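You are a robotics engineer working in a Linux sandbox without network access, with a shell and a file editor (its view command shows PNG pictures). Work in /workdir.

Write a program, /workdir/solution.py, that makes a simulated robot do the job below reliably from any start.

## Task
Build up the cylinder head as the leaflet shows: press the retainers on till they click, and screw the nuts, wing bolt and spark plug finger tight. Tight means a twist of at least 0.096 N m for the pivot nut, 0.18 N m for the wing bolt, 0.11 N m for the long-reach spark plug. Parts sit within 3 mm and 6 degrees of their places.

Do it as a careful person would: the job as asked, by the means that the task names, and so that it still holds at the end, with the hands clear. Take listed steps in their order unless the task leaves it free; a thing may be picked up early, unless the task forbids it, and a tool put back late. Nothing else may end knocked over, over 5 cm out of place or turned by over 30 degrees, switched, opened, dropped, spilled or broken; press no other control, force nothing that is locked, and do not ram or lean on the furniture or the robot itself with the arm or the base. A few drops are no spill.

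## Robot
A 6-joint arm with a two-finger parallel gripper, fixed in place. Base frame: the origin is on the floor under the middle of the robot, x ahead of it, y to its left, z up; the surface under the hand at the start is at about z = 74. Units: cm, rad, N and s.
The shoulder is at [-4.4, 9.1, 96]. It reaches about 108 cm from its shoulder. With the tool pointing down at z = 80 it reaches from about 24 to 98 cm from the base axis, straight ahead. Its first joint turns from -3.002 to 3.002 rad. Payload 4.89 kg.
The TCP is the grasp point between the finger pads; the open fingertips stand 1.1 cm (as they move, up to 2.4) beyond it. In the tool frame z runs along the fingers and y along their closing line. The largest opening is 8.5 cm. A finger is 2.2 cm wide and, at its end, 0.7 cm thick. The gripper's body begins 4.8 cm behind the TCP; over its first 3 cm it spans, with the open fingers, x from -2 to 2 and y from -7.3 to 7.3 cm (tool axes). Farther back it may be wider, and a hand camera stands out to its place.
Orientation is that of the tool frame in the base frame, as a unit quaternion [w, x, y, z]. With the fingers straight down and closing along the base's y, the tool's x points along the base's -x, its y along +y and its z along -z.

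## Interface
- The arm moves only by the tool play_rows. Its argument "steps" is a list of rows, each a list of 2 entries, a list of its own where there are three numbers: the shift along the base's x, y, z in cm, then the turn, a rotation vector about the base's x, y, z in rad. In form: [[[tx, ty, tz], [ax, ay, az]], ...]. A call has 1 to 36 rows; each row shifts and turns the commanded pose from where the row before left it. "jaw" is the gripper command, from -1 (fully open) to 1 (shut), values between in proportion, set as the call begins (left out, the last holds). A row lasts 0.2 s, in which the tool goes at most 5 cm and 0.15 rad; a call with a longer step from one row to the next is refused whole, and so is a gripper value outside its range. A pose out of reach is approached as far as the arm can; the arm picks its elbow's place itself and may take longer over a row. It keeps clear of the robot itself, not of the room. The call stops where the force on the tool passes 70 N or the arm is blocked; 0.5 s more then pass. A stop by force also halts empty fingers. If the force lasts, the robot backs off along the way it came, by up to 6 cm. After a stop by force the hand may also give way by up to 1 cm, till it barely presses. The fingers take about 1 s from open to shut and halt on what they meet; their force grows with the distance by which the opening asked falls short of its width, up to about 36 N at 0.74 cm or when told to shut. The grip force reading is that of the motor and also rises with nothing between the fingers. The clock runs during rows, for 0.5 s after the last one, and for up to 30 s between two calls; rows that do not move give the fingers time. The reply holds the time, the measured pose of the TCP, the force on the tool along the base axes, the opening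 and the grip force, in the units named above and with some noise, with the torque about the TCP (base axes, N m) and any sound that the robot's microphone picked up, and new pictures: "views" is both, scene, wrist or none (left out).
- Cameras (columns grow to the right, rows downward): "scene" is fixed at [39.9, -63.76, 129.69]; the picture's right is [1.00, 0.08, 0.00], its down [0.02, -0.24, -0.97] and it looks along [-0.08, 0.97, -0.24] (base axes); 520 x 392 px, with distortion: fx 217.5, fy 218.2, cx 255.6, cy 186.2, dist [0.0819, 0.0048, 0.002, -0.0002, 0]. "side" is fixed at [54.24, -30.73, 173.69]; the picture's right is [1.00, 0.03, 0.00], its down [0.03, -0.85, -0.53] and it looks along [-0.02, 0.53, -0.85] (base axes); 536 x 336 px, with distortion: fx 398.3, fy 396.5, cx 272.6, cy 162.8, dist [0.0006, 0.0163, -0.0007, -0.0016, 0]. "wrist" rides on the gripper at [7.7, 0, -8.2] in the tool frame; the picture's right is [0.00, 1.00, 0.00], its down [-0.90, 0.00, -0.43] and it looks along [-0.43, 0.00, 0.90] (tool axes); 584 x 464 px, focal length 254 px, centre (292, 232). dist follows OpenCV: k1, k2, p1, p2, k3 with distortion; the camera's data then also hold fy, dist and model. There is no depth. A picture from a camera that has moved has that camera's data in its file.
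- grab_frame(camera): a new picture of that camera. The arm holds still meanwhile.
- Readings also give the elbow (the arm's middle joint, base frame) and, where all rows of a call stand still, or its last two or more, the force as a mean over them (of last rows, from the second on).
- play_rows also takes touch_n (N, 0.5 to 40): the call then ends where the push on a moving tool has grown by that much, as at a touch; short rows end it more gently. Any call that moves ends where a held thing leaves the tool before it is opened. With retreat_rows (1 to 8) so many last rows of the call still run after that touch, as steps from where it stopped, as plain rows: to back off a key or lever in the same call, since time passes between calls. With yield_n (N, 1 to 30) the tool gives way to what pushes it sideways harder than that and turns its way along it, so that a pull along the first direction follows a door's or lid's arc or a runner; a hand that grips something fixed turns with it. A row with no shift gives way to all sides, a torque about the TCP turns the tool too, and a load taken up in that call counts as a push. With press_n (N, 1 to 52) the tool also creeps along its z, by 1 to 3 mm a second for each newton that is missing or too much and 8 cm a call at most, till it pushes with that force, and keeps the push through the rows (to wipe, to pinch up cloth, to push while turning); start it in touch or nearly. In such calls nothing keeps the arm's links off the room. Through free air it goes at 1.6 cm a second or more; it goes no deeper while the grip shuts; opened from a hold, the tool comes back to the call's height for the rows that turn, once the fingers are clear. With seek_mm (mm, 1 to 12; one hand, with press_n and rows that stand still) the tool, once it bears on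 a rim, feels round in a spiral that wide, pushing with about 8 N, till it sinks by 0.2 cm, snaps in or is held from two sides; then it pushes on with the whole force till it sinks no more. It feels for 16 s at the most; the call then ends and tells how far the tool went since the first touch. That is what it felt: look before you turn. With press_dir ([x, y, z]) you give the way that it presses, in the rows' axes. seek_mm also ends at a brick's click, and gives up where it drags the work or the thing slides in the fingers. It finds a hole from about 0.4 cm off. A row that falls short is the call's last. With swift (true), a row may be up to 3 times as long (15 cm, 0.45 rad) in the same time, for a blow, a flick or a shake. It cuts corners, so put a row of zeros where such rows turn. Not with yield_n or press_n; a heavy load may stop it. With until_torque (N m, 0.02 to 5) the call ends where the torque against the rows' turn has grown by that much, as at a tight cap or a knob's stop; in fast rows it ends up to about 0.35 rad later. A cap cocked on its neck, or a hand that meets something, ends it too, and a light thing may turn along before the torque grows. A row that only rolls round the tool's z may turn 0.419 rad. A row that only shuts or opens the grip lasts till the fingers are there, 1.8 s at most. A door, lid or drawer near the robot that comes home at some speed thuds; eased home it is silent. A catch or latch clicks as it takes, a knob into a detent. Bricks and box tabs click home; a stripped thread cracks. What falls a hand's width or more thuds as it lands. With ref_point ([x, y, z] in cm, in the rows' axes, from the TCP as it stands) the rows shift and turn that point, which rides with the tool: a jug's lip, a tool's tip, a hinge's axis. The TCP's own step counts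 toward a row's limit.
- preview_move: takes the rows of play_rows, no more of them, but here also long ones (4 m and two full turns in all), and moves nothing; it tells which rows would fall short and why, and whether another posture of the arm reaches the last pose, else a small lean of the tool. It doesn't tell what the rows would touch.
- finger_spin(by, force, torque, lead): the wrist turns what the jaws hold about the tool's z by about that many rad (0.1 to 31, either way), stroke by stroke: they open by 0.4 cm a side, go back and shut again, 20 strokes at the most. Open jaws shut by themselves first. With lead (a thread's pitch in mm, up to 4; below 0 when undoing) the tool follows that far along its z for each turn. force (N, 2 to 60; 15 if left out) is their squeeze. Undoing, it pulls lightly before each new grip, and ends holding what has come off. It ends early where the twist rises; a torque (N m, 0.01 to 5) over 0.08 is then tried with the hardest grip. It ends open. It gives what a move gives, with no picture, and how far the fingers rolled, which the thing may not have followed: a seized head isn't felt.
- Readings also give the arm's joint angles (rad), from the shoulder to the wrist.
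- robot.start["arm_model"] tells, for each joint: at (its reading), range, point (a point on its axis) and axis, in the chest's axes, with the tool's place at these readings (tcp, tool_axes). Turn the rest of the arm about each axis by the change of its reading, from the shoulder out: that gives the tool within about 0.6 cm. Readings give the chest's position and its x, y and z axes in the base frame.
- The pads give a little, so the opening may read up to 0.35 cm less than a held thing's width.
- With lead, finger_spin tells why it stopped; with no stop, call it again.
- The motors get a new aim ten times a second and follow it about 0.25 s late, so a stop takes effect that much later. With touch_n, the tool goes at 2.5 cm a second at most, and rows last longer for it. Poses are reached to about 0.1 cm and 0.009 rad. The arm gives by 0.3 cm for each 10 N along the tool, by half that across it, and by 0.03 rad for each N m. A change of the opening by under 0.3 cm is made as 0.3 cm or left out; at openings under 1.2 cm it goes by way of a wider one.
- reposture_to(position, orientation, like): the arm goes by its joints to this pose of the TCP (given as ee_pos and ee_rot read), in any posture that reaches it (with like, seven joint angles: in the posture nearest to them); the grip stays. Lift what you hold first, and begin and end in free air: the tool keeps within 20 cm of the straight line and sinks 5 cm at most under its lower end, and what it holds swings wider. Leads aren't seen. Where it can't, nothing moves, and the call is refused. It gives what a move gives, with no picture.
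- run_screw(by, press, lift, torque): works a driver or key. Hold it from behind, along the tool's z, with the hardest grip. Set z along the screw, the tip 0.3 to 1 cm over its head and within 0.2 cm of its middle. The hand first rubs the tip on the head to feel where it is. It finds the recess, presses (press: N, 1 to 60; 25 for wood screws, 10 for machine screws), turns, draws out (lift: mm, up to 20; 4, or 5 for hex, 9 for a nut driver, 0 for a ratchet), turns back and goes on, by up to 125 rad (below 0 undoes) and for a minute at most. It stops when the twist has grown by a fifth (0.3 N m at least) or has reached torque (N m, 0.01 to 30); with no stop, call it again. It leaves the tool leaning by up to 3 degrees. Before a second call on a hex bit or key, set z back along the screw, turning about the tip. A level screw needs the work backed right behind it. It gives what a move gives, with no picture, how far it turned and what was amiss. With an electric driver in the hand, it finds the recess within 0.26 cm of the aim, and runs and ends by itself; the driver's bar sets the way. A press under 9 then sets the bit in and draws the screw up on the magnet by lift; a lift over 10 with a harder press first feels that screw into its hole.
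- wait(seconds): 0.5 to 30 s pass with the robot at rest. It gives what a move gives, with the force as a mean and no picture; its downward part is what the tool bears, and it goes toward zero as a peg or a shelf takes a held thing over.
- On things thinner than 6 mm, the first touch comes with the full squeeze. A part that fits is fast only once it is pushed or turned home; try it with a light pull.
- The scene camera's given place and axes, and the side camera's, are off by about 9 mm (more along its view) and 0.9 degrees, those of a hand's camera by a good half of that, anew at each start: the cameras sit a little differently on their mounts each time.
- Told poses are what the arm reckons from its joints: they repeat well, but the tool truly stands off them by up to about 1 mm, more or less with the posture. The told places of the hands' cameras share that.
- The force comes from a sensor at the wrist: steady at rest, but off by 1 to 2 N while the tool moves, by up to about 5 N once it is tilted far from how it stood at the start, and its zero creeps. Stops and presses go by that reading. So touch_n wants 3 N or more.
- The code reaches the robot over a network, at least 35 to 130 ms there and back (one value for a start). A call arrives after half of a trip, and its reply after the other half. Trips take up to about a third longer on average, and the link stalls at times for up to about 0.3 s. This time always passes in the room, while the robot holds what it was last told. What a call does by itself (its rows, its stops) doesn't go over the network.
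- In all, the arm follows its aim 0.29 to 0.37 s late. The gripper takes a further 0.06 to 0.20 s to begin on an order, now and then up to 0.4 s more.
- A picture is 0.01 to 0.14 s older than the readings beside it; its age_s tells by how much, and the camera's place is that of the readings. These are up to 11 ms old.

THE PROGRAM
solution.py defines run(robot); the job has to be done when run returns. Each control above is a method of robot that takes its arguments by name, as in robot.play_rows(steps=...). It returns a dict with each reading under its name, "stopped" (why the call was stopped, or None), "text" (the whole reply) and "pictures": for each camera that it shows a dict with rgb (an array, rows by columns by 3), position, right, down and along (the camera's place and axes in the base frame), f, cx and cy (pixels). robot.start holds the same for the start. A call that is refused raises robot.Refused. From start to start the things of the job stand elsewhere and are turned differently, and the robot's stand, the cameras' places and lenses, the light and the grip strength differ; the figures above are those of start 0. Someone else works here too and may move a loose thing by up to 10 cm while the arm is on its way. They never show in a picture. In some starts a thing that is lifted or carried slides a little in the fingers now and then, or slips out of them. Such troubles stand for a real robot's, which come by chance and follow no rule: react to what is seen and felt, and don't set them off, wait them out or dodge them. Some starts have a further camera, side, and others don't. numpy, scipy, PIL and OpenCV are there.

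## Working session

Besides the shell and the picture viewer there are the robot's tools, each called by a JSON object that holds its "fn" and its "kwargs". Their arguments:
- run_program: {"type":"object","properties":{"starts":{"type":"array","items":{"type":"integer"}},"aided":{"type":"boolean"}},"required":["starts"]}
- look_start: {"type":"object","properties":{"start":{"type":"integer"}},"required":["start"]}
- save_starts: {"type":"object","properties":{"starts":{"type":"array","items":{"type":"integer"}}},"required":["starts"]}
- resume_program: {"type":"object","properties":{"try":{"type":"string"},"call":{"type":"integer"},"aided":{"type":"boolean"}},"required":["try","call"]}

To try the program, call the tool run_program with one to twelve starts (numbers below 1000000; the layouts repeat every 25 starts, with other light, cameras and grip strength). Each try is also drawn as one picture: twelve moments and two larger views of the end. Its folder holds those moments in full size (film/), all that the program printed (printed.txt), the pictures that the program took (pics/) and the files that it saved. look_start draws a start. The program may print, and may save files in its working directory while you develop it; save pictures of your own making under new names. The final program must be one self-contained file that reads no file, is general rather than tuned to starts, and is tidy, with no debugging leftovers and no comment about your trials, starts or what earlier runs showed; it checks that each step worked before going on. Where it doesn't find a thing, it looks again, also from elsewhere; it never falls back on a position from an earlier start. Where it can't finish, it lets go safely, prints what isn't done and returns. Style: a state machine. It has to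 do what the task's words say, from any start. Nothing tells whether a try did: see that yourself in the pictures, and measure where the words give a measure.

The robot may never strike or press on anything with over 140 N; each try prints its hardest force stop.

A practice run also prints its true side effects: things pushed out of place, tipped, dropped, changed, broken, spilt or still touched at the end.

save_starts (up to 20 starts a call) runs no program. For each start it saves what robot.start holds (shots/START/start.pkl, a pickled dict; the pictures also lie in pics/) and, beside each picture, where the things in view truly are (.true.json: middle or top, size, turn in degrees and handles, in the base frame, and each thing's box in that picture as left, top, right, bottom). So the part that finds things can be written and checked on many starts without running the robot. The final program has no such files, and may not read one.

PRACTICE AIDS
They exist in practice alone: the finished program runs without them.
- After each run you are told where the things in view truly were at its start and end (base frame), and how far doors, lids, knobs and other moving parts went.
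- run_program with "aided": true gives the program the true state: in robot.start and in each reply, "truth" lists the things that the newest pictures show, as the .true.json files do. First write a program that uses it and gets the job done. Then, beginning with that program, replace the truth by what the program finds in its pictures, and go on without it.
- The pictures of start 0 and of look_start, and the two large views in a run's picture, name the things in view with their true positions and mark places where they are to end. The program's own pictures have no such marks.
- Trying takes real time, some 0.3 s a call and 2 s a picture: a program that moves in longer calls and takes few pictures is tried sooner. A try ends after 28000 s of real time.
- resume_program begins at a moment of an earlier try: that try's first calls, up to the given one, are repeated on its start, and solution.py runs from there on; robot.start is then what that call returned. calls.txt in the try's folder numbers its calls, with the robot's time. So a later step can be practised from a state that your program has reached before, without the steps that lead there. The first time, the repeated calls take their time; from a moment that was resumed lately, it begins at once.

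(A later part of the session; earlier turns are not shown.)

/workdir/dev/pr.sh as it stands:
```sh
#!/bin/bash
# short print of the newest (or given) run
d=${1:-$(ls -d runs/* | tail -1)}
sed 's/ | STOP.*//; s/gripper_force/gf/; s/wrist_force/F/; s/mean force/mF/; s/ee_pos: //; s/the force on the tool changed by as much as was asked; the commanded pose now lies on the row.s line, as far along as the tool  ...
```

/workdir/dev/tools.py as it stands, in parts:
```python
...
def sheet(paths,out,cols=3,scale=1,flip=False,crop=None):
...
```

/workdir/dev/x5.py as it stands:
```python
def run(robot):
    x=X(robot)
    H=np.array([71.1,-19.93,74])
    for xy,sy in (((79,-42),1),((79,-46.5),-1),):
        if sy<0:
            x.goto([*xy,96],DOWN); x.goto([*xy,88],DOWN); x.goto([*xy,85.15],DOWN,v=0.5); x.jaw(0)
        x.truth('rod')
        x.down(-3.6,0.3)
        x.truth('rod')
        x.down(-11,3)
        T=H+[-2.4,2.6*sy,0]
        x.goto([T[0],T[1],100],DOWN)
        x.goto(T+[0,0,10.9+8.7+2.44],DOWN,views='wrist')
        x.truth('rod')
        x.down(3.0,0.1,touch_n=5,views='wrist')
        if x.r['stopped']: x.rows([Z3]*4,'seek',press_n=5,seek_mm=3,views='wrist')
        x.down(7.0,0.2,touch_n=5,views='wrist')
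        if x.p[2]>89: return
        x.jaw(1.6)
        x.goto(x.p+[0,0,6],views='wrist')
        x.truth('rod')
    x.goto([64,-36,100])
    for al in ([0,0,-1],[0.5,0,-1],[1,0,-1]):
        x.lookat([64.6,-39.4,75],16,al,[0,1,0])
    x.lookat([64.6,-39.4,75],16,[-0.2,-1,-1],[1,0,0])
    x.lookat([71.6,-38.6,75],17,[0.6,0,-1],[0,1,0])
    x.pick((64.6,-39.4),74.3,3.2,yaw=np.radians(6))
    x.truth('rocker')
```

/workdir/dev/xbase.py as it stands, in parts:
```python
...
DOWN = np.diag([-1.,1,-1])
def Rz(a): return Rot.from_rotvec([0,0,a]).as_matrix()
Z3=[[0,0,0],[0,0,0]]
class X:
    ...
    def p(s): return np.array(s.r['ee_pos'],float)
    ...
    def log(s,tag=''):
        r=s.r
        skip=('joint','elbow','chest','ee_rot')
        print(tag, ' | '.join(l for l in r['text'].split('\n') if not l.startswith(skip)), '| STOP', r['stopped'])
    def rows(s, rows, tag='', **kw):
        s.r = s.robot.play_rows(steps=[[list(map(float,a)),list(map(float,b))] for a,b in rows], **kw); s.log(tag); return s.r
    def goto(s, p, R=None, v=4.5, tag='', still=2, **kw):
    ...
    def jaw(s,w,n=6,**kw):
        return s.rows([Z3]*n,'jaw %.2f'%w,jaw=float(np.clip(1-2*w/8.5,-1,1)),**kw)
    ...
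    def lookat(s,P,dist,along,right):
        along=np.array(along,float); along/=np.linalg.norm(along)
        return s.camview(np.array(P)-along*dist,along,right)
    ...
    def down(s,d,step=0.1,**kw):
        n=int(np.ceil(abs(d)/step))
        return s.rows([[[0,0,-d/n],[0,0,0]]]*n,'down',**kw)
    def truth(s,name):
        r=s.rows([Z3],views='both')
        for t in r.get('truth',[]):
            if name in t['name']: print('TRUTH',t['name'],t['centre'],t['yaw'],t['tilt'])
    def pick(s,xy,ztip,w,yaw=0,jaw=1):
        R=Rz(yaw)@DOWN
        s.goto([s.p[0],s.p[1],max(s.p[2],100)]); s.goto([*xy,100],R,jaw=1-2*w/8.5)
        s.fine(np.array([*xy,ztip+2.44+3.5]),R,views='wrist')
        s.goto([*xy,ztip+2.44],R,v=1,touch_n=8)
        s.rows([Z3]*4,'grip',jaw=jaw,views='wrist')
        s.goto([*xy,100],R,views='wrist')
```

{"fn": "resume_program", "kwargs": {"try": "008_start1", "call": 142, "aided": true}}

```text
start 1: the program ran to its end; ended at 252 s after 10 calls; force stops 0; side effects: head rod0 is still touched; picture: runs/010_start1/film.png
truly, at the start (base frame, cm): green valve spring middle [59.6, -33.1, 75.2], turned -158.0 degrees; push rod middle [79.0, -42.0, 79.2], turned -90.0 degrees; rocker arm middle [64.6, -39.4, 74.7], turned 96.0 degrees; green valve spring middle [60.5, -45.9, 75.2], turned 30.0 degrees; push rod middle [79.0, -46.5, 79.2], turned -90.0 degrees; rocker arm middle [86.0, -55.3, 74.7], turned 4.0 degrees; cork cover gasket middle [64.0, 1.0, 75.5], turned -90.0 degrees; red rocker cover middle [81.6, 6.3, 78.0], turned 118.0 degrees; spring retainer middle [50.5, -29.9, 74.5], turned -67.0 degrees; pivot nut middle [62.0, -57.6, 74.6], turned 73.0 degrees; spring retainer middle [87.3, -45.1,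 74.5], turned 55.0 degrees; pivot nut middle [71.6, -38.6, 74.6], turned 125.0 degrees; wing bolt middle [79.8, -23.0, 74.7], turned -6.0 degrees; long-reach spark plug middle [78.6, -62.1, 75.0], turned -106.0 degrees
truly, at the end (base frame, cm): green valve spring middle [73.7, -17.4, 85.2], turned -157.0 degrees; push rod middle [69.1, -16.6, 89.2], turned -100.0 degrees; rocker arm middle [64.6, -39.4, 74.7], turned 96.0 degrees; green valve spring middle [73.6, -22.6, 85.2], turned 31.0 degrees; push rod middle [79.0, -46.5, 79.2], turned -90.0 degrees; rocker arm middle [86.0, -55.3, 74.7], turned 4.0 degrees; cork cover gasket middle [64.0, 1.0, 75.5], turned -90.0 degrees; red rocker cover middle [81.6, 6.3, 78.0], turned 118.0 degrees; spring retainer middle [73.6, -17.4, 86.7], turned -71.0 degrees; pivot nut middle [62.0, -57.6, 74.6], turned 73.0 degrees; spring retainer middle [73.6, -22.6, 86.7], turned 81.0 degrees; pivot nut middle [71.6, -38.6, 74.6], turned 125.0 degrees; wing bolt middle [79.8, -23.0, 74.7], turned -6.0 degrees; long-reach spark plug middle [78.6, -62.1, 75.0], turned -106.0 degrees; cylinder head leaflet middle [100.9, -22.0, 87.3], turned -90.0 degrees
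 width: 0.6 | gripper_force: 36.5 | STOP None
 t: 233.8 | ee_pos: [79.02, -41.98, 88.74] | wrist_force: [0.4, -0.8, -0.4] | mean force: [0.3, -0.74, -0.5] | torque: [0.1, 0.04, 0.0] | width: 0.6 | gripper_force: 35.9 | STOP None
TRUTH push rod [79.0, -42.0, 82.8] -90.0 0
TRUTH push rod [79.0, -46.5, 79.2] -90.0 0
down t: 235.4 | ee_pos: [79.05, -41.96, 99.77] | wrist_force: [-0.5, -0.3, 0.1] | torque: [0.04, -0.08, 0.0] | width: 0.6 | gripper_force: 35.8 | STOP None
 t: 237.8 | ee_pos: [68.55, -17.38, 100.03] | wrist_force: [0.7, -3.9, -0.1] | mean force: [0.32, -2.37, -0.07] | torque: [-0.38, 0.06, -0.09] | width: 0.64 | gripper_force: 36.7 | STOP None
 t: 239.1 | ee_pos: [68.72, -17.44, 97.3] | wrist_force: [-4.7, -3.1, 27.9] | mean force: [-4.58, -3.07, 27.04] | torque: [-0.27, 0.12, -0.04] | width: 0.6 | gripper_force: 36.0 | STOP None
 t: 240.1 | ee_pos: [68.72, -17.43, 97.3] | wrist_force: [-4.9, -3.0, 28.2] | mean force: [-4.75, -2.96, 28.14] | torque: [-0.27, 0.1, -0.03] | width: 0.6 | gripper_force: 36.3 | STOP None
TRUTH push rod [69.3, -17.4, 93.2] -101.0 12
TRUTH push rod [79.0, -46.5, 79.2] -90.0 0
down t: 241.6 | ee_pos: [68.73, -17.32, 97.3] | wrist_force: [-1.3, -1.5, 4.8] | torque: [-0.08, 0.0, -0.01] | width: 0.6 | gripper_force: 35.9 | stopped in row 4: the force on the tool changed by as much as was asked; the commanded pose now lies on the row's line, as far along as the tool got | STOP stopped in row 4: the force on the tool changed by as much as was asked; the commanded pose now lies on the row's line, as far along as the tool got
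seek t: 250.6 | ee_pos: [68.52, -17.05, 93.28] | wrist_force: [0.8, 0.4, 1.8] | mean force: [-0.3, 0.1, 3.29] | torque: [-0.03, 0.09, 0.02] | width: 0.6 | gripper_force: 35.9 | the tool went since the first touch: [-0.22, 0.27, -4.03] | stopped in row 4: it sank and bears again, or is held from two sides; the commanded pose is now the measured one | STOP stopped in row 4: it sank and bears again, or is held from two sides; the commanded pose is now the measured one
down t: 251.9 | ee_pos: [68.51, -17.05, 93.28] | wrist_force: [0.9, 0.0, 1.7] | torque: [-0.03, 0.07, 0.01] | width: 0.6 | gripper_force: 36.3 | stopped in row 3: the force on the tool changed by as much as was asked; the commanded pose now lies on the row's line, as far along as the tool got | STOP stopped in row 3: the force on the tool changed by as much as was asked; the commanded pose now lies on the row's line, as far along as the tool got
```

```bash
cd /workdir; dev/pr.sh | sed 's/| T: [^|]*//; s/| mF[^|]*//' | grep -v '^fine' | cut -c1-200 | head -66;  python3 -c "
import sys; sys.path.insert(0,'dev')
from tools import *
P=sorted(glob.glob(sorted(glob.glob('runs/*'))[-1]+'/pics/*wrist.png'))
print(len(P))
sheet(P[-9:-1],'/tmp/a.png',4,1.8,crop=(172,140,412,400))
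"
```

```text
 t: 229.7 | [79.03, -42.0, 85.17] | F: [0.0, -0.3, 1.0] | w: 0.6 | gf: 36.5
TRUTH push rod [79.0, -42.0, 79.3] -90.0 0
TRUTH push rod [79.0, -46.5, 79.2] -90.0 0
down t: 232.9 | [79.02, -41.98, 88.73] | F: [0.1, -0.8, -0.5] | w: 0.6 | gf: 36.5
 t: 233.8 | [79.02, -41.98, 88.74] | F: [0.4, -0.8, -0.4] | w: 0.6 | gf: 35.9
TRUTH push rod [79.0, -42.0, 82.8] -90.0 0
TRUTH push rod [79.0, -46.5, 79.2] -90.0 0
down t: 235.4 | [79.05, -41.96, 99.77] | F: [-0.5, -0.3, 0.1] | w: 0.6 | gf: 35.8
 t: 237.8 | [68.55, -17.38, 100.03] | F: [0.7, -3.9, -0.1] | w: 0.64 | gf: 36.7
 t: 239.1 | [68.72, -17.44, 97.3] | F: [-4.7, -3.1, 27.9] | w: 0.6 | gf: 36.0
 t: 240.1 | [68.72, -17.43, 97.3] | F: [-4.9, -3.0, 28.2] | w: 0.6 | gf: 36.3
TRUTH push rod [69.3, -17.4, 93.2] -101.0 12
TRUTH push rod [79.0, -46.5, 79.2] -90.0 0
down t: 241.6 | [68.73, -17.32, 97.3] | F: [-1.3, -1.5, 4.8] | w: 0.6 | gf: 35.9 | stopped in row 4: TOUCH
seek t: 250.6 | [68.52, -17.05, 93.28] | F: [0.8, 0.4, 1.8] | w: 0.6 | gf: 35.9 | the tool went since the first touch: [-0.22, 0.27, -4.03] | stopped in row 4: it sank and bears again, or is held from
down t: 251.9 | [68.51, -17.05, 93.28] | F: [0.9, 0.0, 1.7] | w: 0.6 | gf: 36.3 | stopped in row 3: TOUCH
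8
```

View /tmp/a.png

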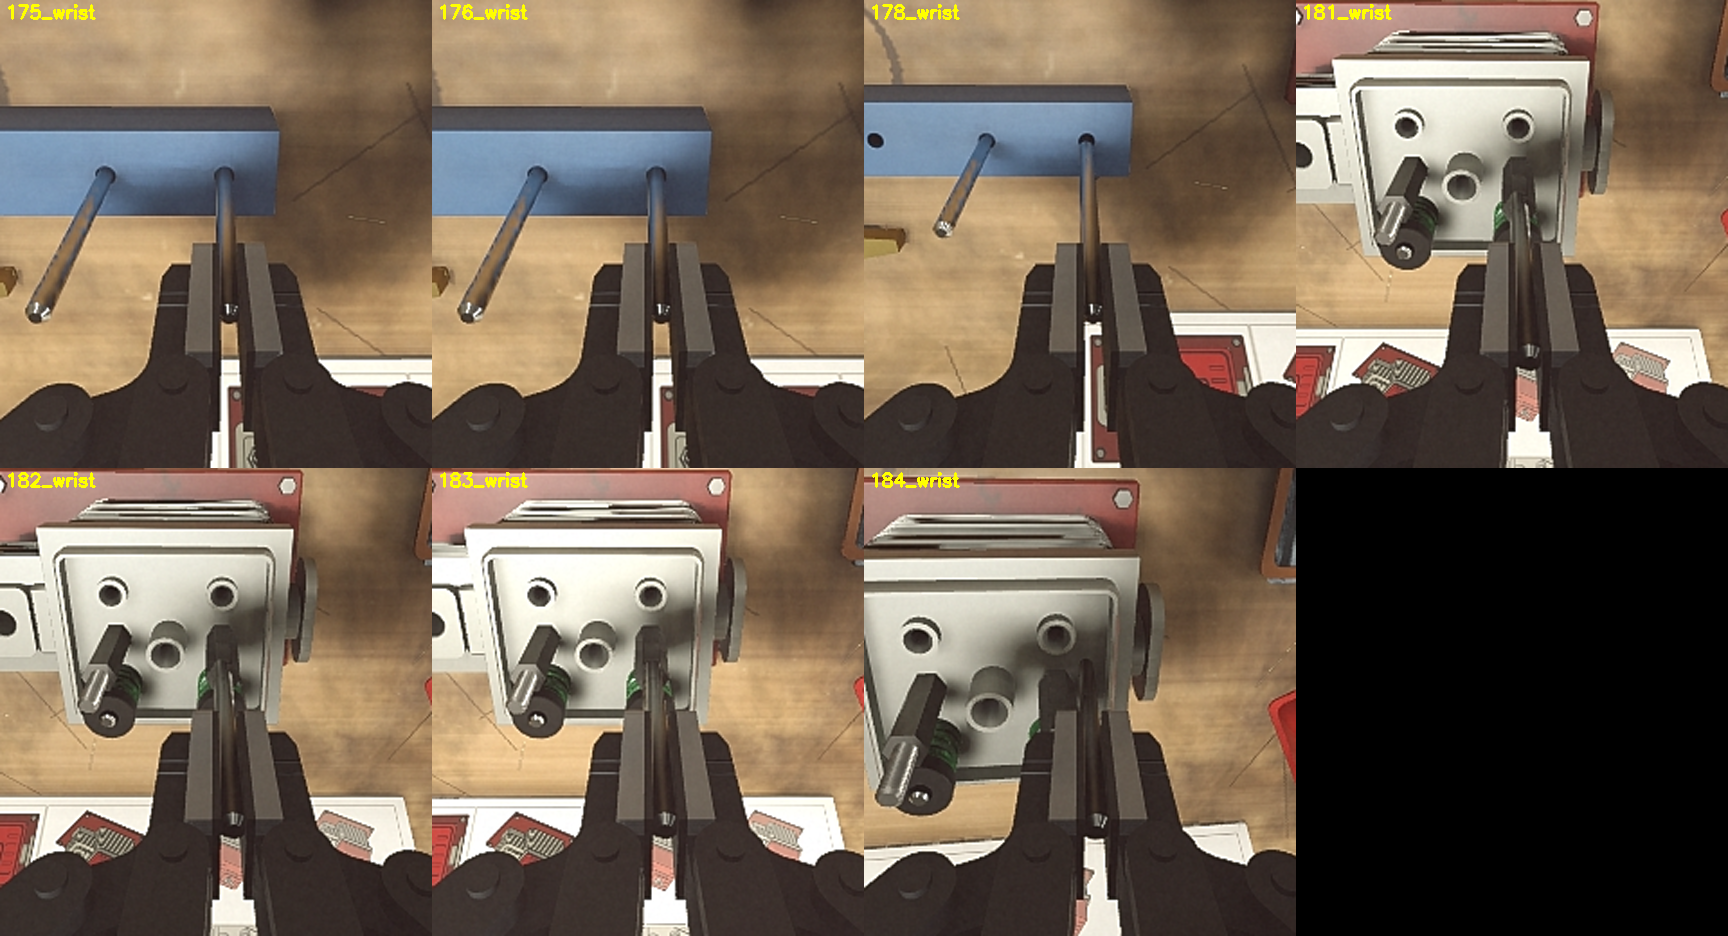

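```bash
cd /workdir; sed -i 's/x.down(-11,3)/x.down(-15,3)/; s/x.goto(\[T\[0\],T\[1\],100\],DOWN)/x.goto([T[0],T[1],103.5],DOWN)/' dev/x5.py; cat dev/xbase.py dev/x5.py > solution.py
```

```text
(no output)
```

{"fn": "resume_program", "kwargs": {"try": "008_start1", "call": 142, "aided": true}}

```text
start 1: the program ran to its end; ended at 330 s after 45 calls; force stops 0; side effects: head rocker0 is still touched; picture: runs/011_start1/film.png
truly, at the start (base frame, cm): green valve spring middle [59.6, -33.1, 75.2], turned -158.0 degrees; push rod middle [79.0, -42.0, 79.2], turned -90.0 degrees; rocker arm middle [64.6, -39.4, 74.7], turned 96.0 degrees; green valve spring middle [60.5, -45.9, 75.2], turned 30.0 degrees; push rod middle [79.0, -46.5, 79.2], turned -90.0 degrees; rocker arm middle [86.0, -55.3, 74.7], turned 4.0 degrees; cork cover gasket middle [64.0, 1.0, 75.5], turned -90.0 degrees; red rocker cover middle [81.6, 6.3, 78.0], turned 118.0 degrees; spring retainer middle [50.5, -29.9, 74.5], turned -67.0 degrees; pivot nut middle [62.0, -57.6, 74.6], turned 73.0 degrees; spring retainer middle [87.3, -45.1, 74.5], turned 55.0 degrees; pivot nut middle [71.6, -38.6, 74.6], turned 125.0 degrees; wing bolt middle [79.8, -23.0, 74.7], turned -6.0 degrees; long-reach spark plug middle [78.6, -62.1, 75.0], turned -106.0 degrees
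truly, at the end (base frame, cm): green valve spring middle [73.7, -17.4, 85.2], turned -157.0 degrees; push rod middle [68.6, -17.4, 82.7], turned -90.0 degrees; rocker arm middle [64.7, -39.4, 98.0], turned 95.0 degrees; green valve spring middle [73.6, -22.6, 85.2], turned 31.0 degrees; push rod middle [68.6, -22.6, 82.7], turned -89.0 degrees; rocker arm middle [86.0, -55.3, 74.7], turned 4.0 degrees; cork cover gasket middle [64.0, 1.0, 75.5], turned -90.0 degrees; red rocker cover middle [81.6, 6.3, 78.0], turned 118.0 degrees; spring retainer middle [73.6, -17.4, 86.7], turned -71.0 degrees; pivot nut middle [62.0, -57.6, 74.6], turned 73.0 degrees; spring retainer middle [73.6, -22.6, 86.7], turned 81.0 degrees; pivot nut middle [71.6, -38.6, 74.6], turned 125.0 degrees; wing bolt middle [79.8, -23.0, 74.7], turned -6.0 degrees; long-reach spark plug middle [78.6, -62.1, 75.0], turned -106.0 degrees; cylinder head leaflet middle [100.9, -22.0, 87.3], turned -90.0 degrees
 [0.2, 0.2, 0.5] | mean force: [0.1, 0.36, 0.06] | torque: [-0.02, 0.0, 0.01] | width: 1.6 | gripper_force: 0.0 | STOP None
 t: 310.8 | ee_pos: [71.28, -38.67, 82.2] | wrist_force: [-0.2, -0.6, 0.7] | mean force: [-0.36, -0.22, 0.7] | torque: [0.07, -0.03, 0.02] | width: 1.6 | gripper_force: 0.0 | STOP None
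 t: 312.7 | ee_pos: [71.27, -38.66, 99.95] | wrist_force: [0.0, -0.2, 0.3] | mean force: [-0.34, 0.24, 0.85] | torque: [0.01, -0.01, 0.0] | width: 1.6 | gripper_force: 0.1 | STOP None
 t: 314.3 | ee_pos: [64.62, -39.35, 100.03] | wrist_force: [1.1, 0.1, 0.6] | mean force: [0.12, 0.08, 0.27] | torque: [-0.03, 0.13, 0.01] | width: 3.2 | gripper_force: 0.2 | STOP None
 t: 316.4 | ee_pos: [64.59, -39.47, 80.16] | wrist_force: [0.4, -0.1, 1.4] | mean force: [0.46, -0.25, 0.88] | torque: [0.0, 0.03, 0.02] | width: 3.2 | gripper_force: 0.2 | STOP None
fine t: 317.8 | ee_pos: [64.53, -39.34, 80.28] | wrist_force: [-0.3, 0.3, 1.3] | mean force: [-0.15, 0.3, 1.38] | torque: [-0.05, -0.08, 0.02] | width: 3.2 | gripper_force: 0.1 | STOP None
fine t: 319.1 | ee_pos: [64.72, -39.39, 80.26] | wrist_force: [-0.7, 1.1, 0.7] | mean force: [-0.62, 1.02, 0.91] | torque: [-0.16, -0.12, 0.0] | width: 3.2 | gripper_force: 0.1 | STOP None
fine t: 320.5 | ee_pos: [64.61, -39.47, 80.26] | wrist_force: [-0.1, 0.7, 0.9] | mean force: [-0.18, 0.76, 0.96] | torque: [-0.1, -0.04, 0.01] | width: 3.2 | gripper_force: 0.0 | STOP None
 t: 321.4 | ee_pos: [64.61, -39.47, 80.25] | wrist_force: [-0.2, 0.6, 1.1] | mean force: [-0.17, 0.75, 0.98] | torque: [-0.08, -0.05, 0.01] | width: 3.2 | gripper_force: 0.2 | STOP None
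 t: 324.0 | ee_pos: [64.53, -39.33, 76.72] | wrist_force: [-0.1, -0.6, 1.1] | mean force: [0.2, -0.38, 1.17] | torque: [0.07, -0.03, 0.02] | width: 3.2 | gripper_force: 0.1 | STOP None
grip t: 326.2 | ee_pos: [64.54, -39.34, 76.74] | wrist_force: [0.0, -0.5, 1.6] | mean force: [0.16, -0.41, 1.48] | torque: [0.06, -0.02, 0.02] | width: 1.89 | gripper_force: 37.9 | STOP None
 t: 328.5 | ee_pos: [64.57, -39.37, 100.0] | wrist_force: [0.5, -0.3, -0.2] | mean force: [0.11, 0.2, 0.32] | torque: [0.03, 0.06, -0.01] | width: 1.89 | gripper_force: 38.1 | STOP None
 t: 329.5 | ee_pos: [64.57, -39.37, 99.99] | wrist_force: [0.4, -0.3, -0.2] | mean force: [0.36, -0.23, -0.19] | torque: [0.04, 0.05, -0.01] | width: 1.89 | gripper_force: 37.7 | STOP None
TRUTH rocker arm [64.7, -39.4, 98.0] 95.0 1
TRUTH rocker arm [86.0, -55.3, 74.7] 4.0 0
TRUTH red rocker cover [81.6, 6.3, 78.0] 118.0 0
```

```bash
cd /workdir; dev/pr.sh | sed 's/| T: [^|]*//; s/| mF[^|]*//' | grep  'down\|seek\|TRUTH\|grip' | cut -c1-160 | head -66;  python3 -c "
import sys; sys.path.insert(0,'dev')
from tools import *
P=sorted(glob.glob(sorted(glob.glob('runs/*'))[-1]+'/pics/*wrist.png'))
print(len(P))
sheet(P[-9:-1],'/tmp/a.png',4,1.8,crop=(172,140,412,400))
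"
```

```text
TRUTH push rod [79.0, -42.0, 79.3] -90.0 0
TRUTH push rod [79.0, -46.5, 79.2] -90.0 0
down t: 232.8 | [79.02, -41.97, 88.74] | F: [0.3, -0.6, -0.6] | w: 0.6 | gf: 36.5
TRUTH push rod [79.0, -42.0, 82.8] -90.0 0
TRUTH push rod [79.0, -46.5, 79.2] -90.0 0
down t: 235.6 | [79.06, -41.97, 103.75] | F: [-0.2, -0.2, -0.3] | w: 0.6 | gf: 36.1
TRUTH push rod [68.7, -17.4, 90.1] -90.0 1
TRUTH push rod [79.0, -46.5, 79.2] -90.0 0
down t: 247.2 | [68.67, -17.34, 93.03] | F: [-0.1, -0.1, 0.5] | w: 0.6 | gf: 35.9
down t: 252.8 | [68.64, -17.39, 88.67] | F: [-0.1, -0.5, 1.8] | w: 0.6 | gf: 36.2 | stopped in row 25: TOUCH
TRUTH push rod [68.6, -17.4, 82.7] -90.0 0
TRUTH push rod [79.0, -46.5, 79.2] -90.0 0
TRUTH push rod [79.0, -46.5, 79.3] -90.0 0
down t: 270.7 | [79.0, -46.45, 88.74] | F: [0.0, 0.7, 0.6] | w: 0.6 | gf: 35.8
TRUTH push rod [79.0, -46.5, 82.9] -90.0 0
down t: 273.5 | [78.89, -46.39, 103.66] | F: [0.1, 0.4, 0.4] | w: 0.6 | gf: 36.2
TRUTH push rod [68.6, -17.4, 82.7] -90.0 0
TRUTH push rod [68.7, -22.5, 90.2] -89.0 0
down t: 285.3 | [68.63, -22.54, 93.08] | F: [-0.2, -0.3, 0.4] | w: 0.6 | gf: 36.3
down t: 291.1 | [68.64, -22.56, 88.58] | F: [0.2, -0.3, 1.0] | w: 0.6 | gf: 36.3 | stopped in row 26: TOUCH
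TRUTH push rod [68.6, -17.4, 82.7] -90.0 0
TRUTH push rod [68.6, -22.6, 82.7] -89.0 0
grip t: 326.2 | [64.54, -39.34, 76.74] | F: [0.0, -0.5, 1.6] | w: 1.89 | gf: 37.9
TRUTH rocker arm [64.7, -39.4, 98.0] 95.0 1
TRUTH rocker arm [86.0, -55.3, 74.7] 4.0 0
TRUTH red rocker cover [81.6, 6.3, 78.0] 118.0 0
26
```

View /tmp/a.png

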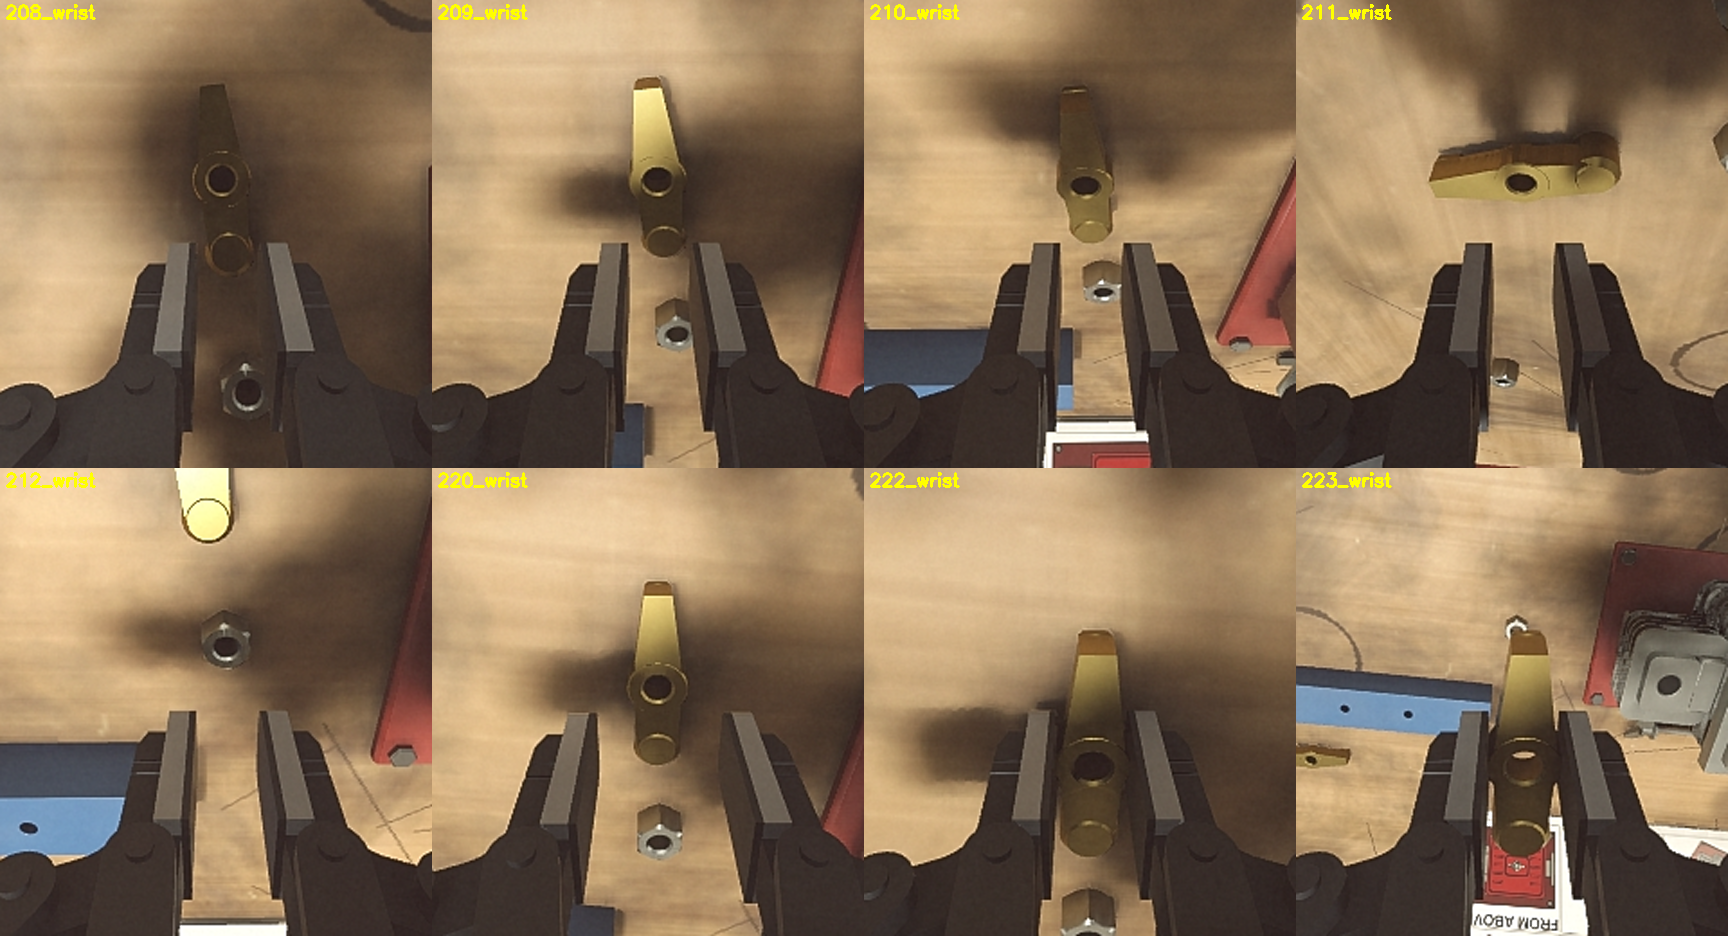

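```bash
cd /workdir; tail -1 runs/011_start1/calls.txt
cat > dev/x6.py <<'EOF'
def Ry(a): return Rot.from_rotvec([0,a,0]).as_matrix()
def run(robot):
    x=X(robot)
    H=np.array([71.1,-19.93,74])
    def place(sy,R):
        T=H+[0,2.6*sy,0]
        x.goto([T[0],T[1],100],R)
        x.goto(T+[0,0,16.4+0.3+2.44],R,views='wrist')
        x.truth('rocker')
        x.down(3.5,0.1,touch_n=5,views='wrist')
        if x.p[2]>91.5: x.rows([Z3]*4,'seek',press_n=5,seek_mm=3,views='wrist')
        x.truth('rocker')
        x.jaw(2.6)
        x.goto(x.p+[0,0,6],views='wrist')
        x.truth('rocker')
    x.goto(x.p,Rz(-1.5)@DOWN)
    place(1,Rz(np.pi)@DOWN)
    x.goto([70,-30,100],Rz(-1.57)@DOWN)
    # far rocker, tool leaning outward about its own y and x
    x.jaw(3.2)
    a=np.arctan2(-55.3,86)
    R=Rot.from_rotvec(np.array([np.sin(a),-np.cos(a),0])*0.0).as_matrix()
    R=Ry(-0.3)@Rz(np.radians(-86))@DOWN
    x.goto([76,-50,92],Rz(np.radians(-86))@DOWN)
    print(robot.preview_move(steps=[[list(np.array([86,-55.3,77])-x.p),[0,-0.3,0]]])['text'])
    x.pick((71.6,-38.6),74.35,3.2,yaw=np.radians(5))
    T=H+[0,2.6,0]
    x.goto([T[0],T[1],100],DOWN)
    x.goto(T+[0,0,16.4+0.35+2.44],DOWN,views='wrist')
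    x.truth('nut')
    x.down(2,0.06,touch_n=5,views='wrist')
    x.truth('nut')
    for i in range(4):
        x.r=robot.finger_spin(by=20,force=15,torque=0.14,lead=1.25); x.log('spin')
        x.truth('nut')
    x.goto(x.p+[0,0,6],views='wrist')
EOF
cat dev/xbase.py dev/x6.py > solution.py
```

```text
187 329.5 s play_rows
```

{"fn": "resume_program", "kwargs": {"try": "011_start1", "call": 187, "aided": true}}

```text
start 1: the program ran to its end; ended at 578 s after 37 calls; force stops 0; side effects: none; picture: runs/012_start1/film.png
truly, at the start (base frame, cm): green valve spring middle [59.6, -33.1, 75.2], turned -158.0 degrees; push rod middle [79.0, -42.0, 79.2], turned -90.0 degrees; rocker arm middle [64.6, -39.4, 74.7], turned 96.0 degrees; green valve spring middle [60.5, -45.9, 75.2], turned 30.0 degrees; push rod middle [79.0, -46.5, 79.2], turned -90.0 degrees; rocker arm middle [86.0, -55.3, 74.7], turned 4.0 degrees; cork cover gasket middle [64.0, 1.0, 75.5], turned -90.0 degrees; red rocker cover middle [81.6, 6.3, 78.0], turned 118.0 degrees; spring retainer middle [50.5, -29.9, 74.5], turned -67.0 degrees; pivot nut middle [62.0, -57.6, 74.6], turned 73.0 degrees; spring retainer middle [87.3, -45.1, 74.5], turned 55.0 degrees; pivot nut middle [71.6, -38.6, 74.6], turned 125.0 degrees; wing bolt middle [79.8, -23.0, 74.7], turned -6.0 degrees; long-reach spark plug middle [78.6, -62.1, 75.0], turned -106.0 degrees
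truly, at the end (base frame, cm): green valve spring middle [73.7, -17.4, 85.2], turned -157.0 degrees; push rod middle [68.6, -17.4, 82.7], turned -90.0 degrees; rocker arm middle [71.0, -17.4, 88.3], turned -91.0 degrees; green valve spring middle [73.6, -22.6, 85.2], turned 31.0 degrees; push rod middle [68.6, -22.6, 82.7], turned -89.0 degrees; rocker arm middle [86.0, -55.3, 74.7], turned 4.0 degrees; cork cover gasket middle [64.0, 1.0, 75.5], turned -90.0 degrees; red rocker cover middle [81.6, 6.3, 78.0], turned 118.0 degrees; spring retainer middle [73.6, -17.4, 86.7], turned -71.0 degrees; pivot nut middle [62.0, -57.6, 74.6], turned 73.0 degrees; spring retainer middle [73.6, -22.6, 86.7], turned 81.0 degrees; pivot nut middle [71.0, -17.4, 89.6], turned -58.0 degrees; long-reach spark plug middle [78.6, -62.1, 75.0], turned -106.0 degrees; cylinder head leaflet middle [100.9, -22.0, 87.3], turned -90.0 degrees
per_force: 37.5 | STOP None
TRUTH pivot nut [62.0, -57.6, 74.6] 73.0 0
TRUTH pivot nut [71.0, -17.4, 90.6] 123.0 1
spin t: 452.2 | ee_pos: [71.04, -17.36, 92.49] | wrist_force: [-0.1, -0.1, 0.0] | mean force: [0.03, -0.27, 0.23] | torque: [0.01, -0.04, 0.02] | width: 2.92 | gripper_force: 0.1 | fingers rolled: 18.85 | strokes: 7 | STOP None
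 t: 453.1 | ee_pos: [71.04, -17.36, 92.49] | wrist_force: [0.0, -0.1, 0.1] | mean force: [0.04, -0.11, 0.01] | torque: [0.02, 0.0, 0.02] | width: 2.92 | gripper_force: 0.1 | STOP None
TRUTH pivot nut [62.0, -57.6, 74.6] 73.0 0
TRUTH pivot nut [71.0, -17.4, 90.1] 124.0 0
spin t: 515.5 | ee_pos: [71.03, -17.38, 92.2] | wrist_force: [0.6, 0.0, 0.8] | mean force: [0.39, 0.18, 0.67] | torque: [0.0, 0.07, 0.01] | width: 2.92 | gripper_force: 0.1 | fingers rolled: 15.708 | strokes: 6 | STOP None
 t: 516.5 | ee_pos: [71.03, -17.38, 92.2] | wrist_force: [0.3, 0.4, 0.8] | mean force: [0.39, 0.19, 0.7] | torque: [-0.06, 0.03, 0.0] | width: 2.92 | gripper_force: 0.1 | STOP None
TRUTH pivot nut [62.0, -57.6, 74.6] 73.0 0
TRUTH pivot nut [71.0, -17.4, 89.8] -53.0 0
spin t: 562.0 | ee_pos: [71.02, -17.38, 92.13] | wrist_force: [0.3, -0.1, 1.0] | mean force: [0.19, -0.18, 0.93] | torque: [0.02, 0.03, 0.02] | width: 2.92 | gripper_force: 0.0 | fingers rolled: 6.65 | strokes: 5 | stopped: the twist at the wrist rose to the torque asked for | STOP the twist at the wrist rose to the torque asked for
 t: 563.0 | ee_pos: [71.02, -17.38, 92.13] | wrist_force: [0.3, -0.3, 1.0] | mean force: [0.19, -0.17, 0.93] | torque: [0.06, 0.02, 0.02] | width: 2.92 | gripper_force: 0.0 | STOP None
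TRUTH pivot nut [62.0, -57.6, 74.6] 73.0 0
TRUTH pivot nut [71.0, -17.4, 89.6] -55.0 0
spin t: 575.5 | ee_pos: [71.01, -17.38, 92.13] | wrist_force: [0.1, 0.6, 1.1] | mean force: [0.1, 0.59, 1.15] | torque: [-0.08, 0.0, 0.01] | width: 2.6 | gripper_force: 0.1 | fingers rolled: 0.017 | strokes: 2 | stopped: the twist at the wrist rose to the torque asked for | STOP the twist at the wrist rose to the torque asked for
 t: 576.4 | ee_pos: [71.01, -17.38, 92.13] | wrist_force: [0.0, 0.8, 1.3] | mean force: [0.12, 0.62, 1.17] | torque: [-0.11, -0.01, 0.02] | width: 2.6 | gripper_force: 0.1 | STOP None
TRUTH pivot nut [62.0, -57.6, 74.6] 73.0 0
TRUTH pivot nut [71.0, -17.4, 89.6] -58.0 0
 t: 578.0 | ee_pos: [71.0, -17.38, 98.15] | wrist_force: [-0.2, -0.8, 0.5] | mean force: [-0.43, -0.43, 0.98] | torque: [0.11, -0.04, 0.0] | width: 2.6 | gripper_force: 0.0 | STOP None
```

```bash
cd /workdir; dev/pr.sh | sed 's/| mF[^|]*//' | grep -v '^fine\|cover\|86.0, -55\|62.0, -57' | cut -c1-400 | head -66;  python3 -c "
import sys; sys.path.insert(0,'dev')
from tools import *
P=sorted(glob.glob(sorted(glob.glob('runs/*'))[-1]+'/pics/*wrist.png'))
print(len(P))
sheet([P[i] for i in (1,3,5,-9,-7,-5,-4,-1)],'/tmp/a.png',4,1.8,crop=(172,140,412,400))
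"
```

```text
 t: 333.1 | [64.63, -39.41, 99.94] | F: [-0.3, 0.1, 0.1] | T: [-0.01, -0.05, 0.01] | w: 1.89 | gf: 37.4
 t: 336.6 | [71.1, -17.27, 100.09] | F: [0.0, -0.4, 0.2] | T: [0.04, -0.04, 0.01] | w: 1.89 | gf: 37.4
 t: 338.2 | [71.08, -17.37, 93.12] | F: [-0.2, 0.3, 0.3] | T: [-0.05, -0.05, 0.03] | w: 1.89 | gf: 37.6
 t: 339.2 | [71.08, -17.37, 93.14] | F: [-0.1, 0.2, 0.2] | T: [-0.06, -0.03, 0.03] | w: 1.89 | gf: 37.6
TRUTH rocker arm [71.0, -17.4, 91.1] -91.0 0
down t: 346.4 | [71.12, -17.35, 90.3] | F: [0.2, 0.1, 1.7] | T: [-0.04, -0.03, 0.02] | w: 1.89 | gf: 38.1 | stopped in row 33: TOUCH
 t: 347.3 | [71.12, -17.35, 90.3] | F: [0.0, 0.1, 1.4] | T: [-0.02, -0.02, 0.01] | w: 1.89 | gf: 37.9
TRUTH rocker arm [71.0, -17.4, 88.3] -91.0 0
jaw 2.60 t: 349.7 | [71.12, -17.35, 90.3] | F: [-0.1, 0.2, 1.5] | T: [-0.02, -0.03, 0.01] | w: 2.56 | gf: 0.0
 t: 351.3 | [71.08, -17.33, 96.28] | F: [0.1, 0.0, 1.1] | T: [0.0, -0.01, 0.0] | w: 2.6 | gf: 0.0
 t: 352.2 | [71.09, -17.33, 96.27] | F: [0.3, -0.1, 0.9] | T: [0.0, 0.01, -0.01] | w: 2.6 | gf: 0.1
TRUTH rocker arm [71.0, -17.4, 88.3] -91.0 0
 t: 355.8 | [70.04, -30.12, 100.03] | F: [0.3, 0.5, 0.3] | T: [-0.08, 0.02, 0.01] | w: 2.56 | gf: 0.0
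jaw 3.20 t: 358.0 | [70.03, -30.11, 100.04] | F: [0.1, 0.4, 0.4] | T: [-0.05, 0.0, 0.01] | w: 3.16 | gf: 0.1
 t: 360.1 | [75.95, -49.99, 91.97] | F: [0.5, -0.2, 1.5] | T: [0.02, 0.05, 0.0] | w: 3.16 | gf: 0.1
every row is in reach
 t: 361.8 | [75.97, -49.98, 100.02] | F: [0.0, -0.6, -0.2] | T: [0.07, -0.01, -0.01] | w: 3.2 | gf: 0.0
 t: 365.4 | [71.63, -38.61, 99.99] | F: [0.7, -0.5, 0.8] | T: [0.07, 0.07, 0.0] | w: 3.16 | gf: 0.0
 t: 367.5 | [71.57, -38.6, 80.32] | F: [-0.2, 0.0, 1.6] | T: [0.0, -0.04, -0.01] | w: 3.16 | gf: 0.1
 t: 372.5 | [71.6, -38.69, 80.3] | F: [0.2, 0.4, 0.5] | T: [-0.05, 0.01, 0.01] | w: 3.2 | gf: 0.0
 t: 375.1 | [71.55, -38.54, 76.82] | F: [0.5, 0.0, 1.6] | T: [0.0, 0.05, 0.01] | w: 3.16 | gf: 0.0
grip t: 377.1 | [71.55, -38.55, 76.83] | F: [0.7, -0.4, 1.3] | T: [0.04, 0.06, 0.01] | w: 1.96 | gf: 37.6
 t: 379.4 | [71.62, -38.63, 99.97] | F: [-0.2, 0.3, 0.5] | T: [-0.04, -0.05, -0.01] | w: 1.96 | gf: 37.7
 t: 381.6 | [71.17, -17.33, 99.97] | F: [-0.1, -0.4, 0.5] | T: [0.06, -0.03, 0.02] | w: 1.96 | gf: 37.9
 t: 383.2 | [71.04, -17.29, 93.22] | F: [0.0, 0.4, 0.7] | T: [-0.06, -0.02, 0.01] | w: 1.96 | gf: 37.7
 t: 384.1 | [71.04, -17.29, 93.22] | F: [0.0, 0.6, 0.5] | T: [-0.08, -0.02, 0.01] | w: 1.96 | gf: 38.1
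TRUTH pivot nut [71.1, -17.3, 91.0] 120.0 0
down t: 387.0 | [71.02, -17.33, 92.83] | F: [-0.1, 0.6, 0.8] | T: [-0.09, 0.06, 0.0] | w: 1.96 | gf: 37.9 | stopped in row 11: TOUCH
 t: 387.9 | [71.03, -17.32, 92.82] | F: [0.6, -0.4, 0.4] | T: [0.05, 0.07, 0.0] | w: 1.96 | gf: 37.5
TRUTH pivot nut [71.0, -17.4, 90.6] 123.0 1
spin t: 452.2 | [71.04, -17.36, 92.49] | F: [-0.1, -0.1, 0.0] | T: [0.01, -0.04, 0.02] | w: 2.92 | gf: 0.1 | fingers rolled: 18.85 | strokes: 7
 t: 453.1 | [71.04, -17.36, 92.49] | F: [0.0, -0.1, 0.1] | T: [0.02, 0.0, 0.02] | w: 2.92 | gf: 0.1
TRUTH pivot nut [71.0, -17.4, 90.1] 124.0 0
spin t: 515.5 | [71.03, -17.38, 92.2] | F: [0.6, 0.0, 0.8] | T: [0.0, 0.07, 0.01] | w: 2.92 | gf: 0.1 | fingers rolled: 15.708 | strokes: 6
 t: 516.5 | [71.03, -17.38, 92.2] | F: [0.3, 0.4, 0.8] | T: [-0.06, 0.03, 0.0] | w: 2.92 | gf: 0.1
TRUTH pivot nut [71.0, -17.4, 89.8] -53.0 0
spin t: 562.0 | [71.02, -17.38, 92.13] | F: [0.3, -0.1, 1.0] | T: [0.02, 0.03, 0.02] | w: 2.92 | gf: 0.0 | fingers rolled: 6.65 | strokes: 5 | stopped: the twist at the wrist rose to the torque asked for
 t: 563.0 | [71.02, -17.38, 92.13] | F: [0.3, -0.3, 1.0] | T: [0.06, 0.02, 0.02] | w: 2.92 | gf: 0.0
TRUTH pivot nut [71.0, -17.4, 89.6] -55.0 0
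spin t: 575.5 | [71.01, -17.38, 92.13] | F: [0.1, 0.6, 1.1] | T: [-0.08, 0.0, 0.01] | w: 2.6 | gf: 0.1 | fingers rolled: 0.017 | strokes: 2 | stopped: the twist at the wrist rose to the torque asked for
 t: 576.4 | [71.01, -17.38, 92.13] | F: [0.0, 0.8, 1.3] | T: [-0.11, -0.01, 0.02] | w: 2.6 | gf: 0.1
TRUTH pivot nut [71.0, -17.4, 89.6] -58.0 0
 t: 578.0 | [71.0, -17.38, 98.15] | F: [-0.2, -0.8, 0.5] | T: [0.11, -0.04, 0.0] | w: 2.6 | gf: 0.0
19
```

View /tmp/a.png

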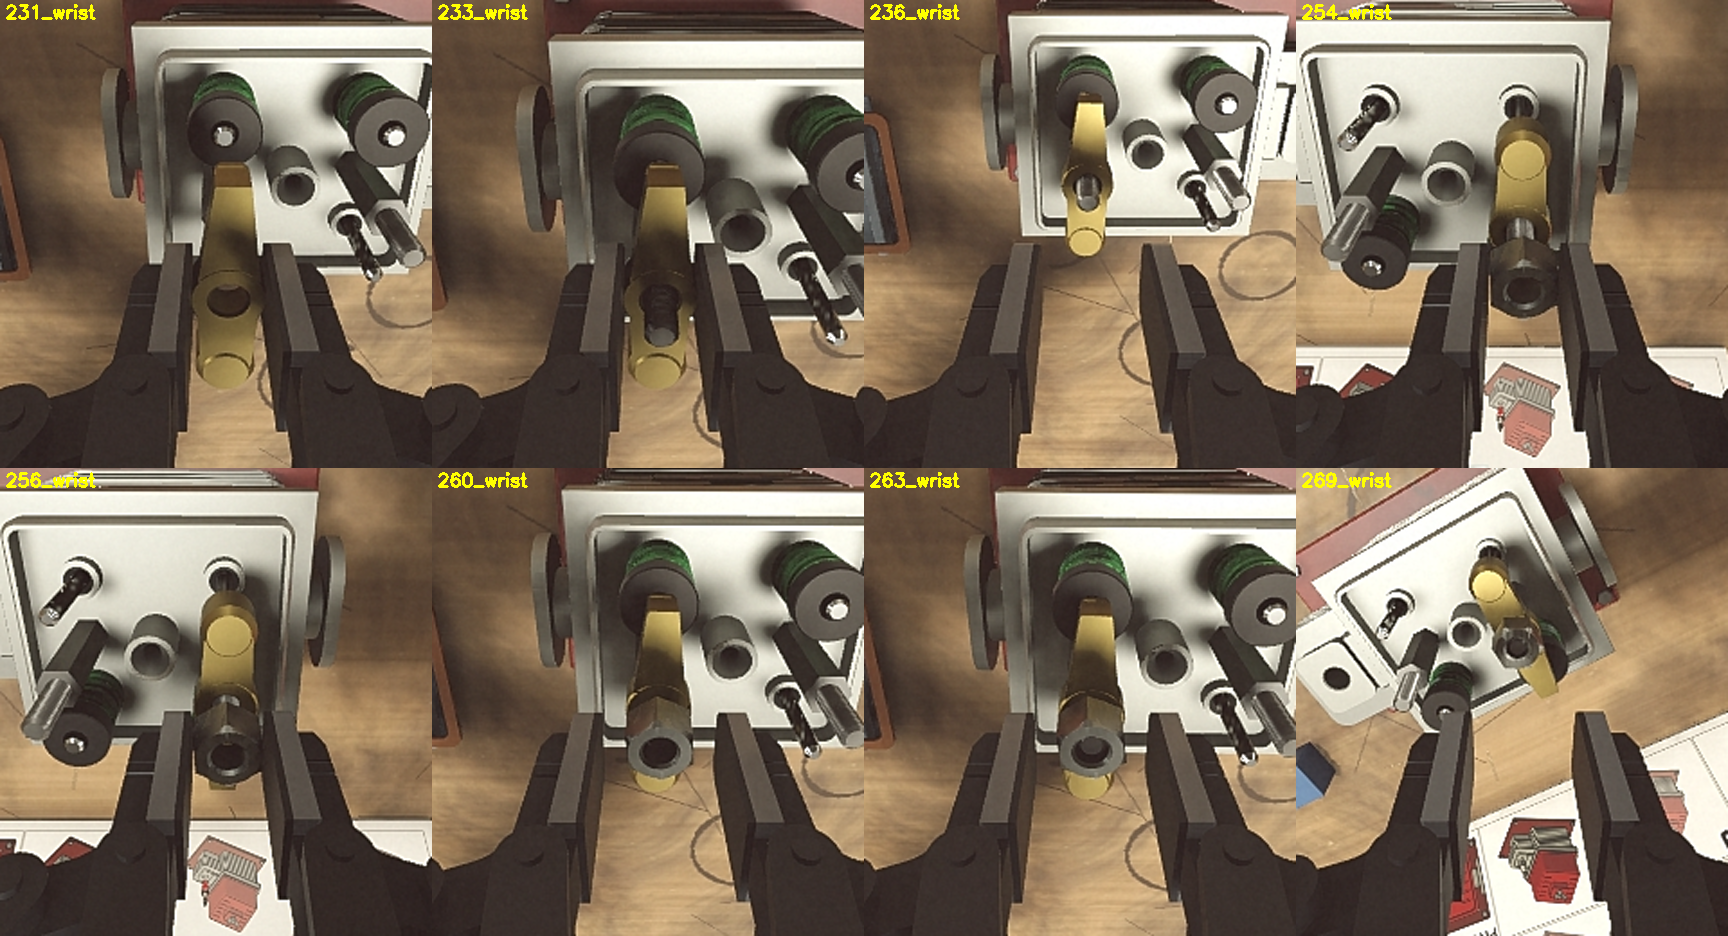

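```bash
cd /workdir; tail -1 runs/012_start1/calls.txt
cat > dev/x7.py <<'EOF'
def run(robot):
    x=X(robot)
    H=np.array([71.05,-19.97,74])
    x.jaw(8.5)
    x.goto([64,-10,102],DOWN)
    x.lookat([64,1,75.7],18,[0,0,-1],[0,1,0])
    x.lookat([64,1,75.7],18,[0.7,0,-1],[0,1,0])
    x.lookat([64,1,75.7],20,[0,-0.7,-1],[1,0,0])
    x.goto(x.p+[0,0,10])
    x.lookat([81.6,6.3,82],18,[0.1,0,-1],[0,1,0])
    x.lookat([81.6,6.3,80],20,[1,0,-0.8],[0,1,0])
    x.goto(x.p+[0,0,15])
    x.lookat([80,-23,75],26,[0,-0.3,-1],[1,0,0])
    x.goto([70,-40,105],DOWN)
    x.lookat([78.6,-62.1,75],17,[0.35,-0.3,-1],[0.3,1,0])
    x.lookat([78.6,-62.1,75],17,[0.8,-0.3,-1],[0.3,1,0])
    x.goto([70,-40,105],DOWN)
    R=Rz(np.pi/2)@DOWN
    x.goto([59,1,100],R,jaw=1-2*2.2/8.5)
    x.goto([59.05,1,80],R,views='wrist')
    x.goto([59.05,1,75.3+2.44],R,v=0.3,touch_n=4)
    x.jaw(0,views='wrist')
    x.goto([59.05,1,80],R,v=1,views='both')
    x.truth('gasket')
    x.goto([59.05,1,98],R)
    T=H+[-4.95,0,0]
    x.goto([T[0],T[1],98],R,views='wrist')
    x.truth('gasket')
    x.goto(T+[0,0,11.5+2.44],R,v=1,touch_n=4,views='wrist')
    x.down(1.5,0.05,touch_n=4,views='wrist')
    x.truth('gasket')
    x.jaw(1.4)
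    x.truth('gasket')
    x.goto(x.p+[0,0,10],v=1,views='wrist')
    x.truth('gasket')
EOF
cat dev/xbase.py dev/x7.py > solution.py
```

```text
224 578.0 s play_rows
```

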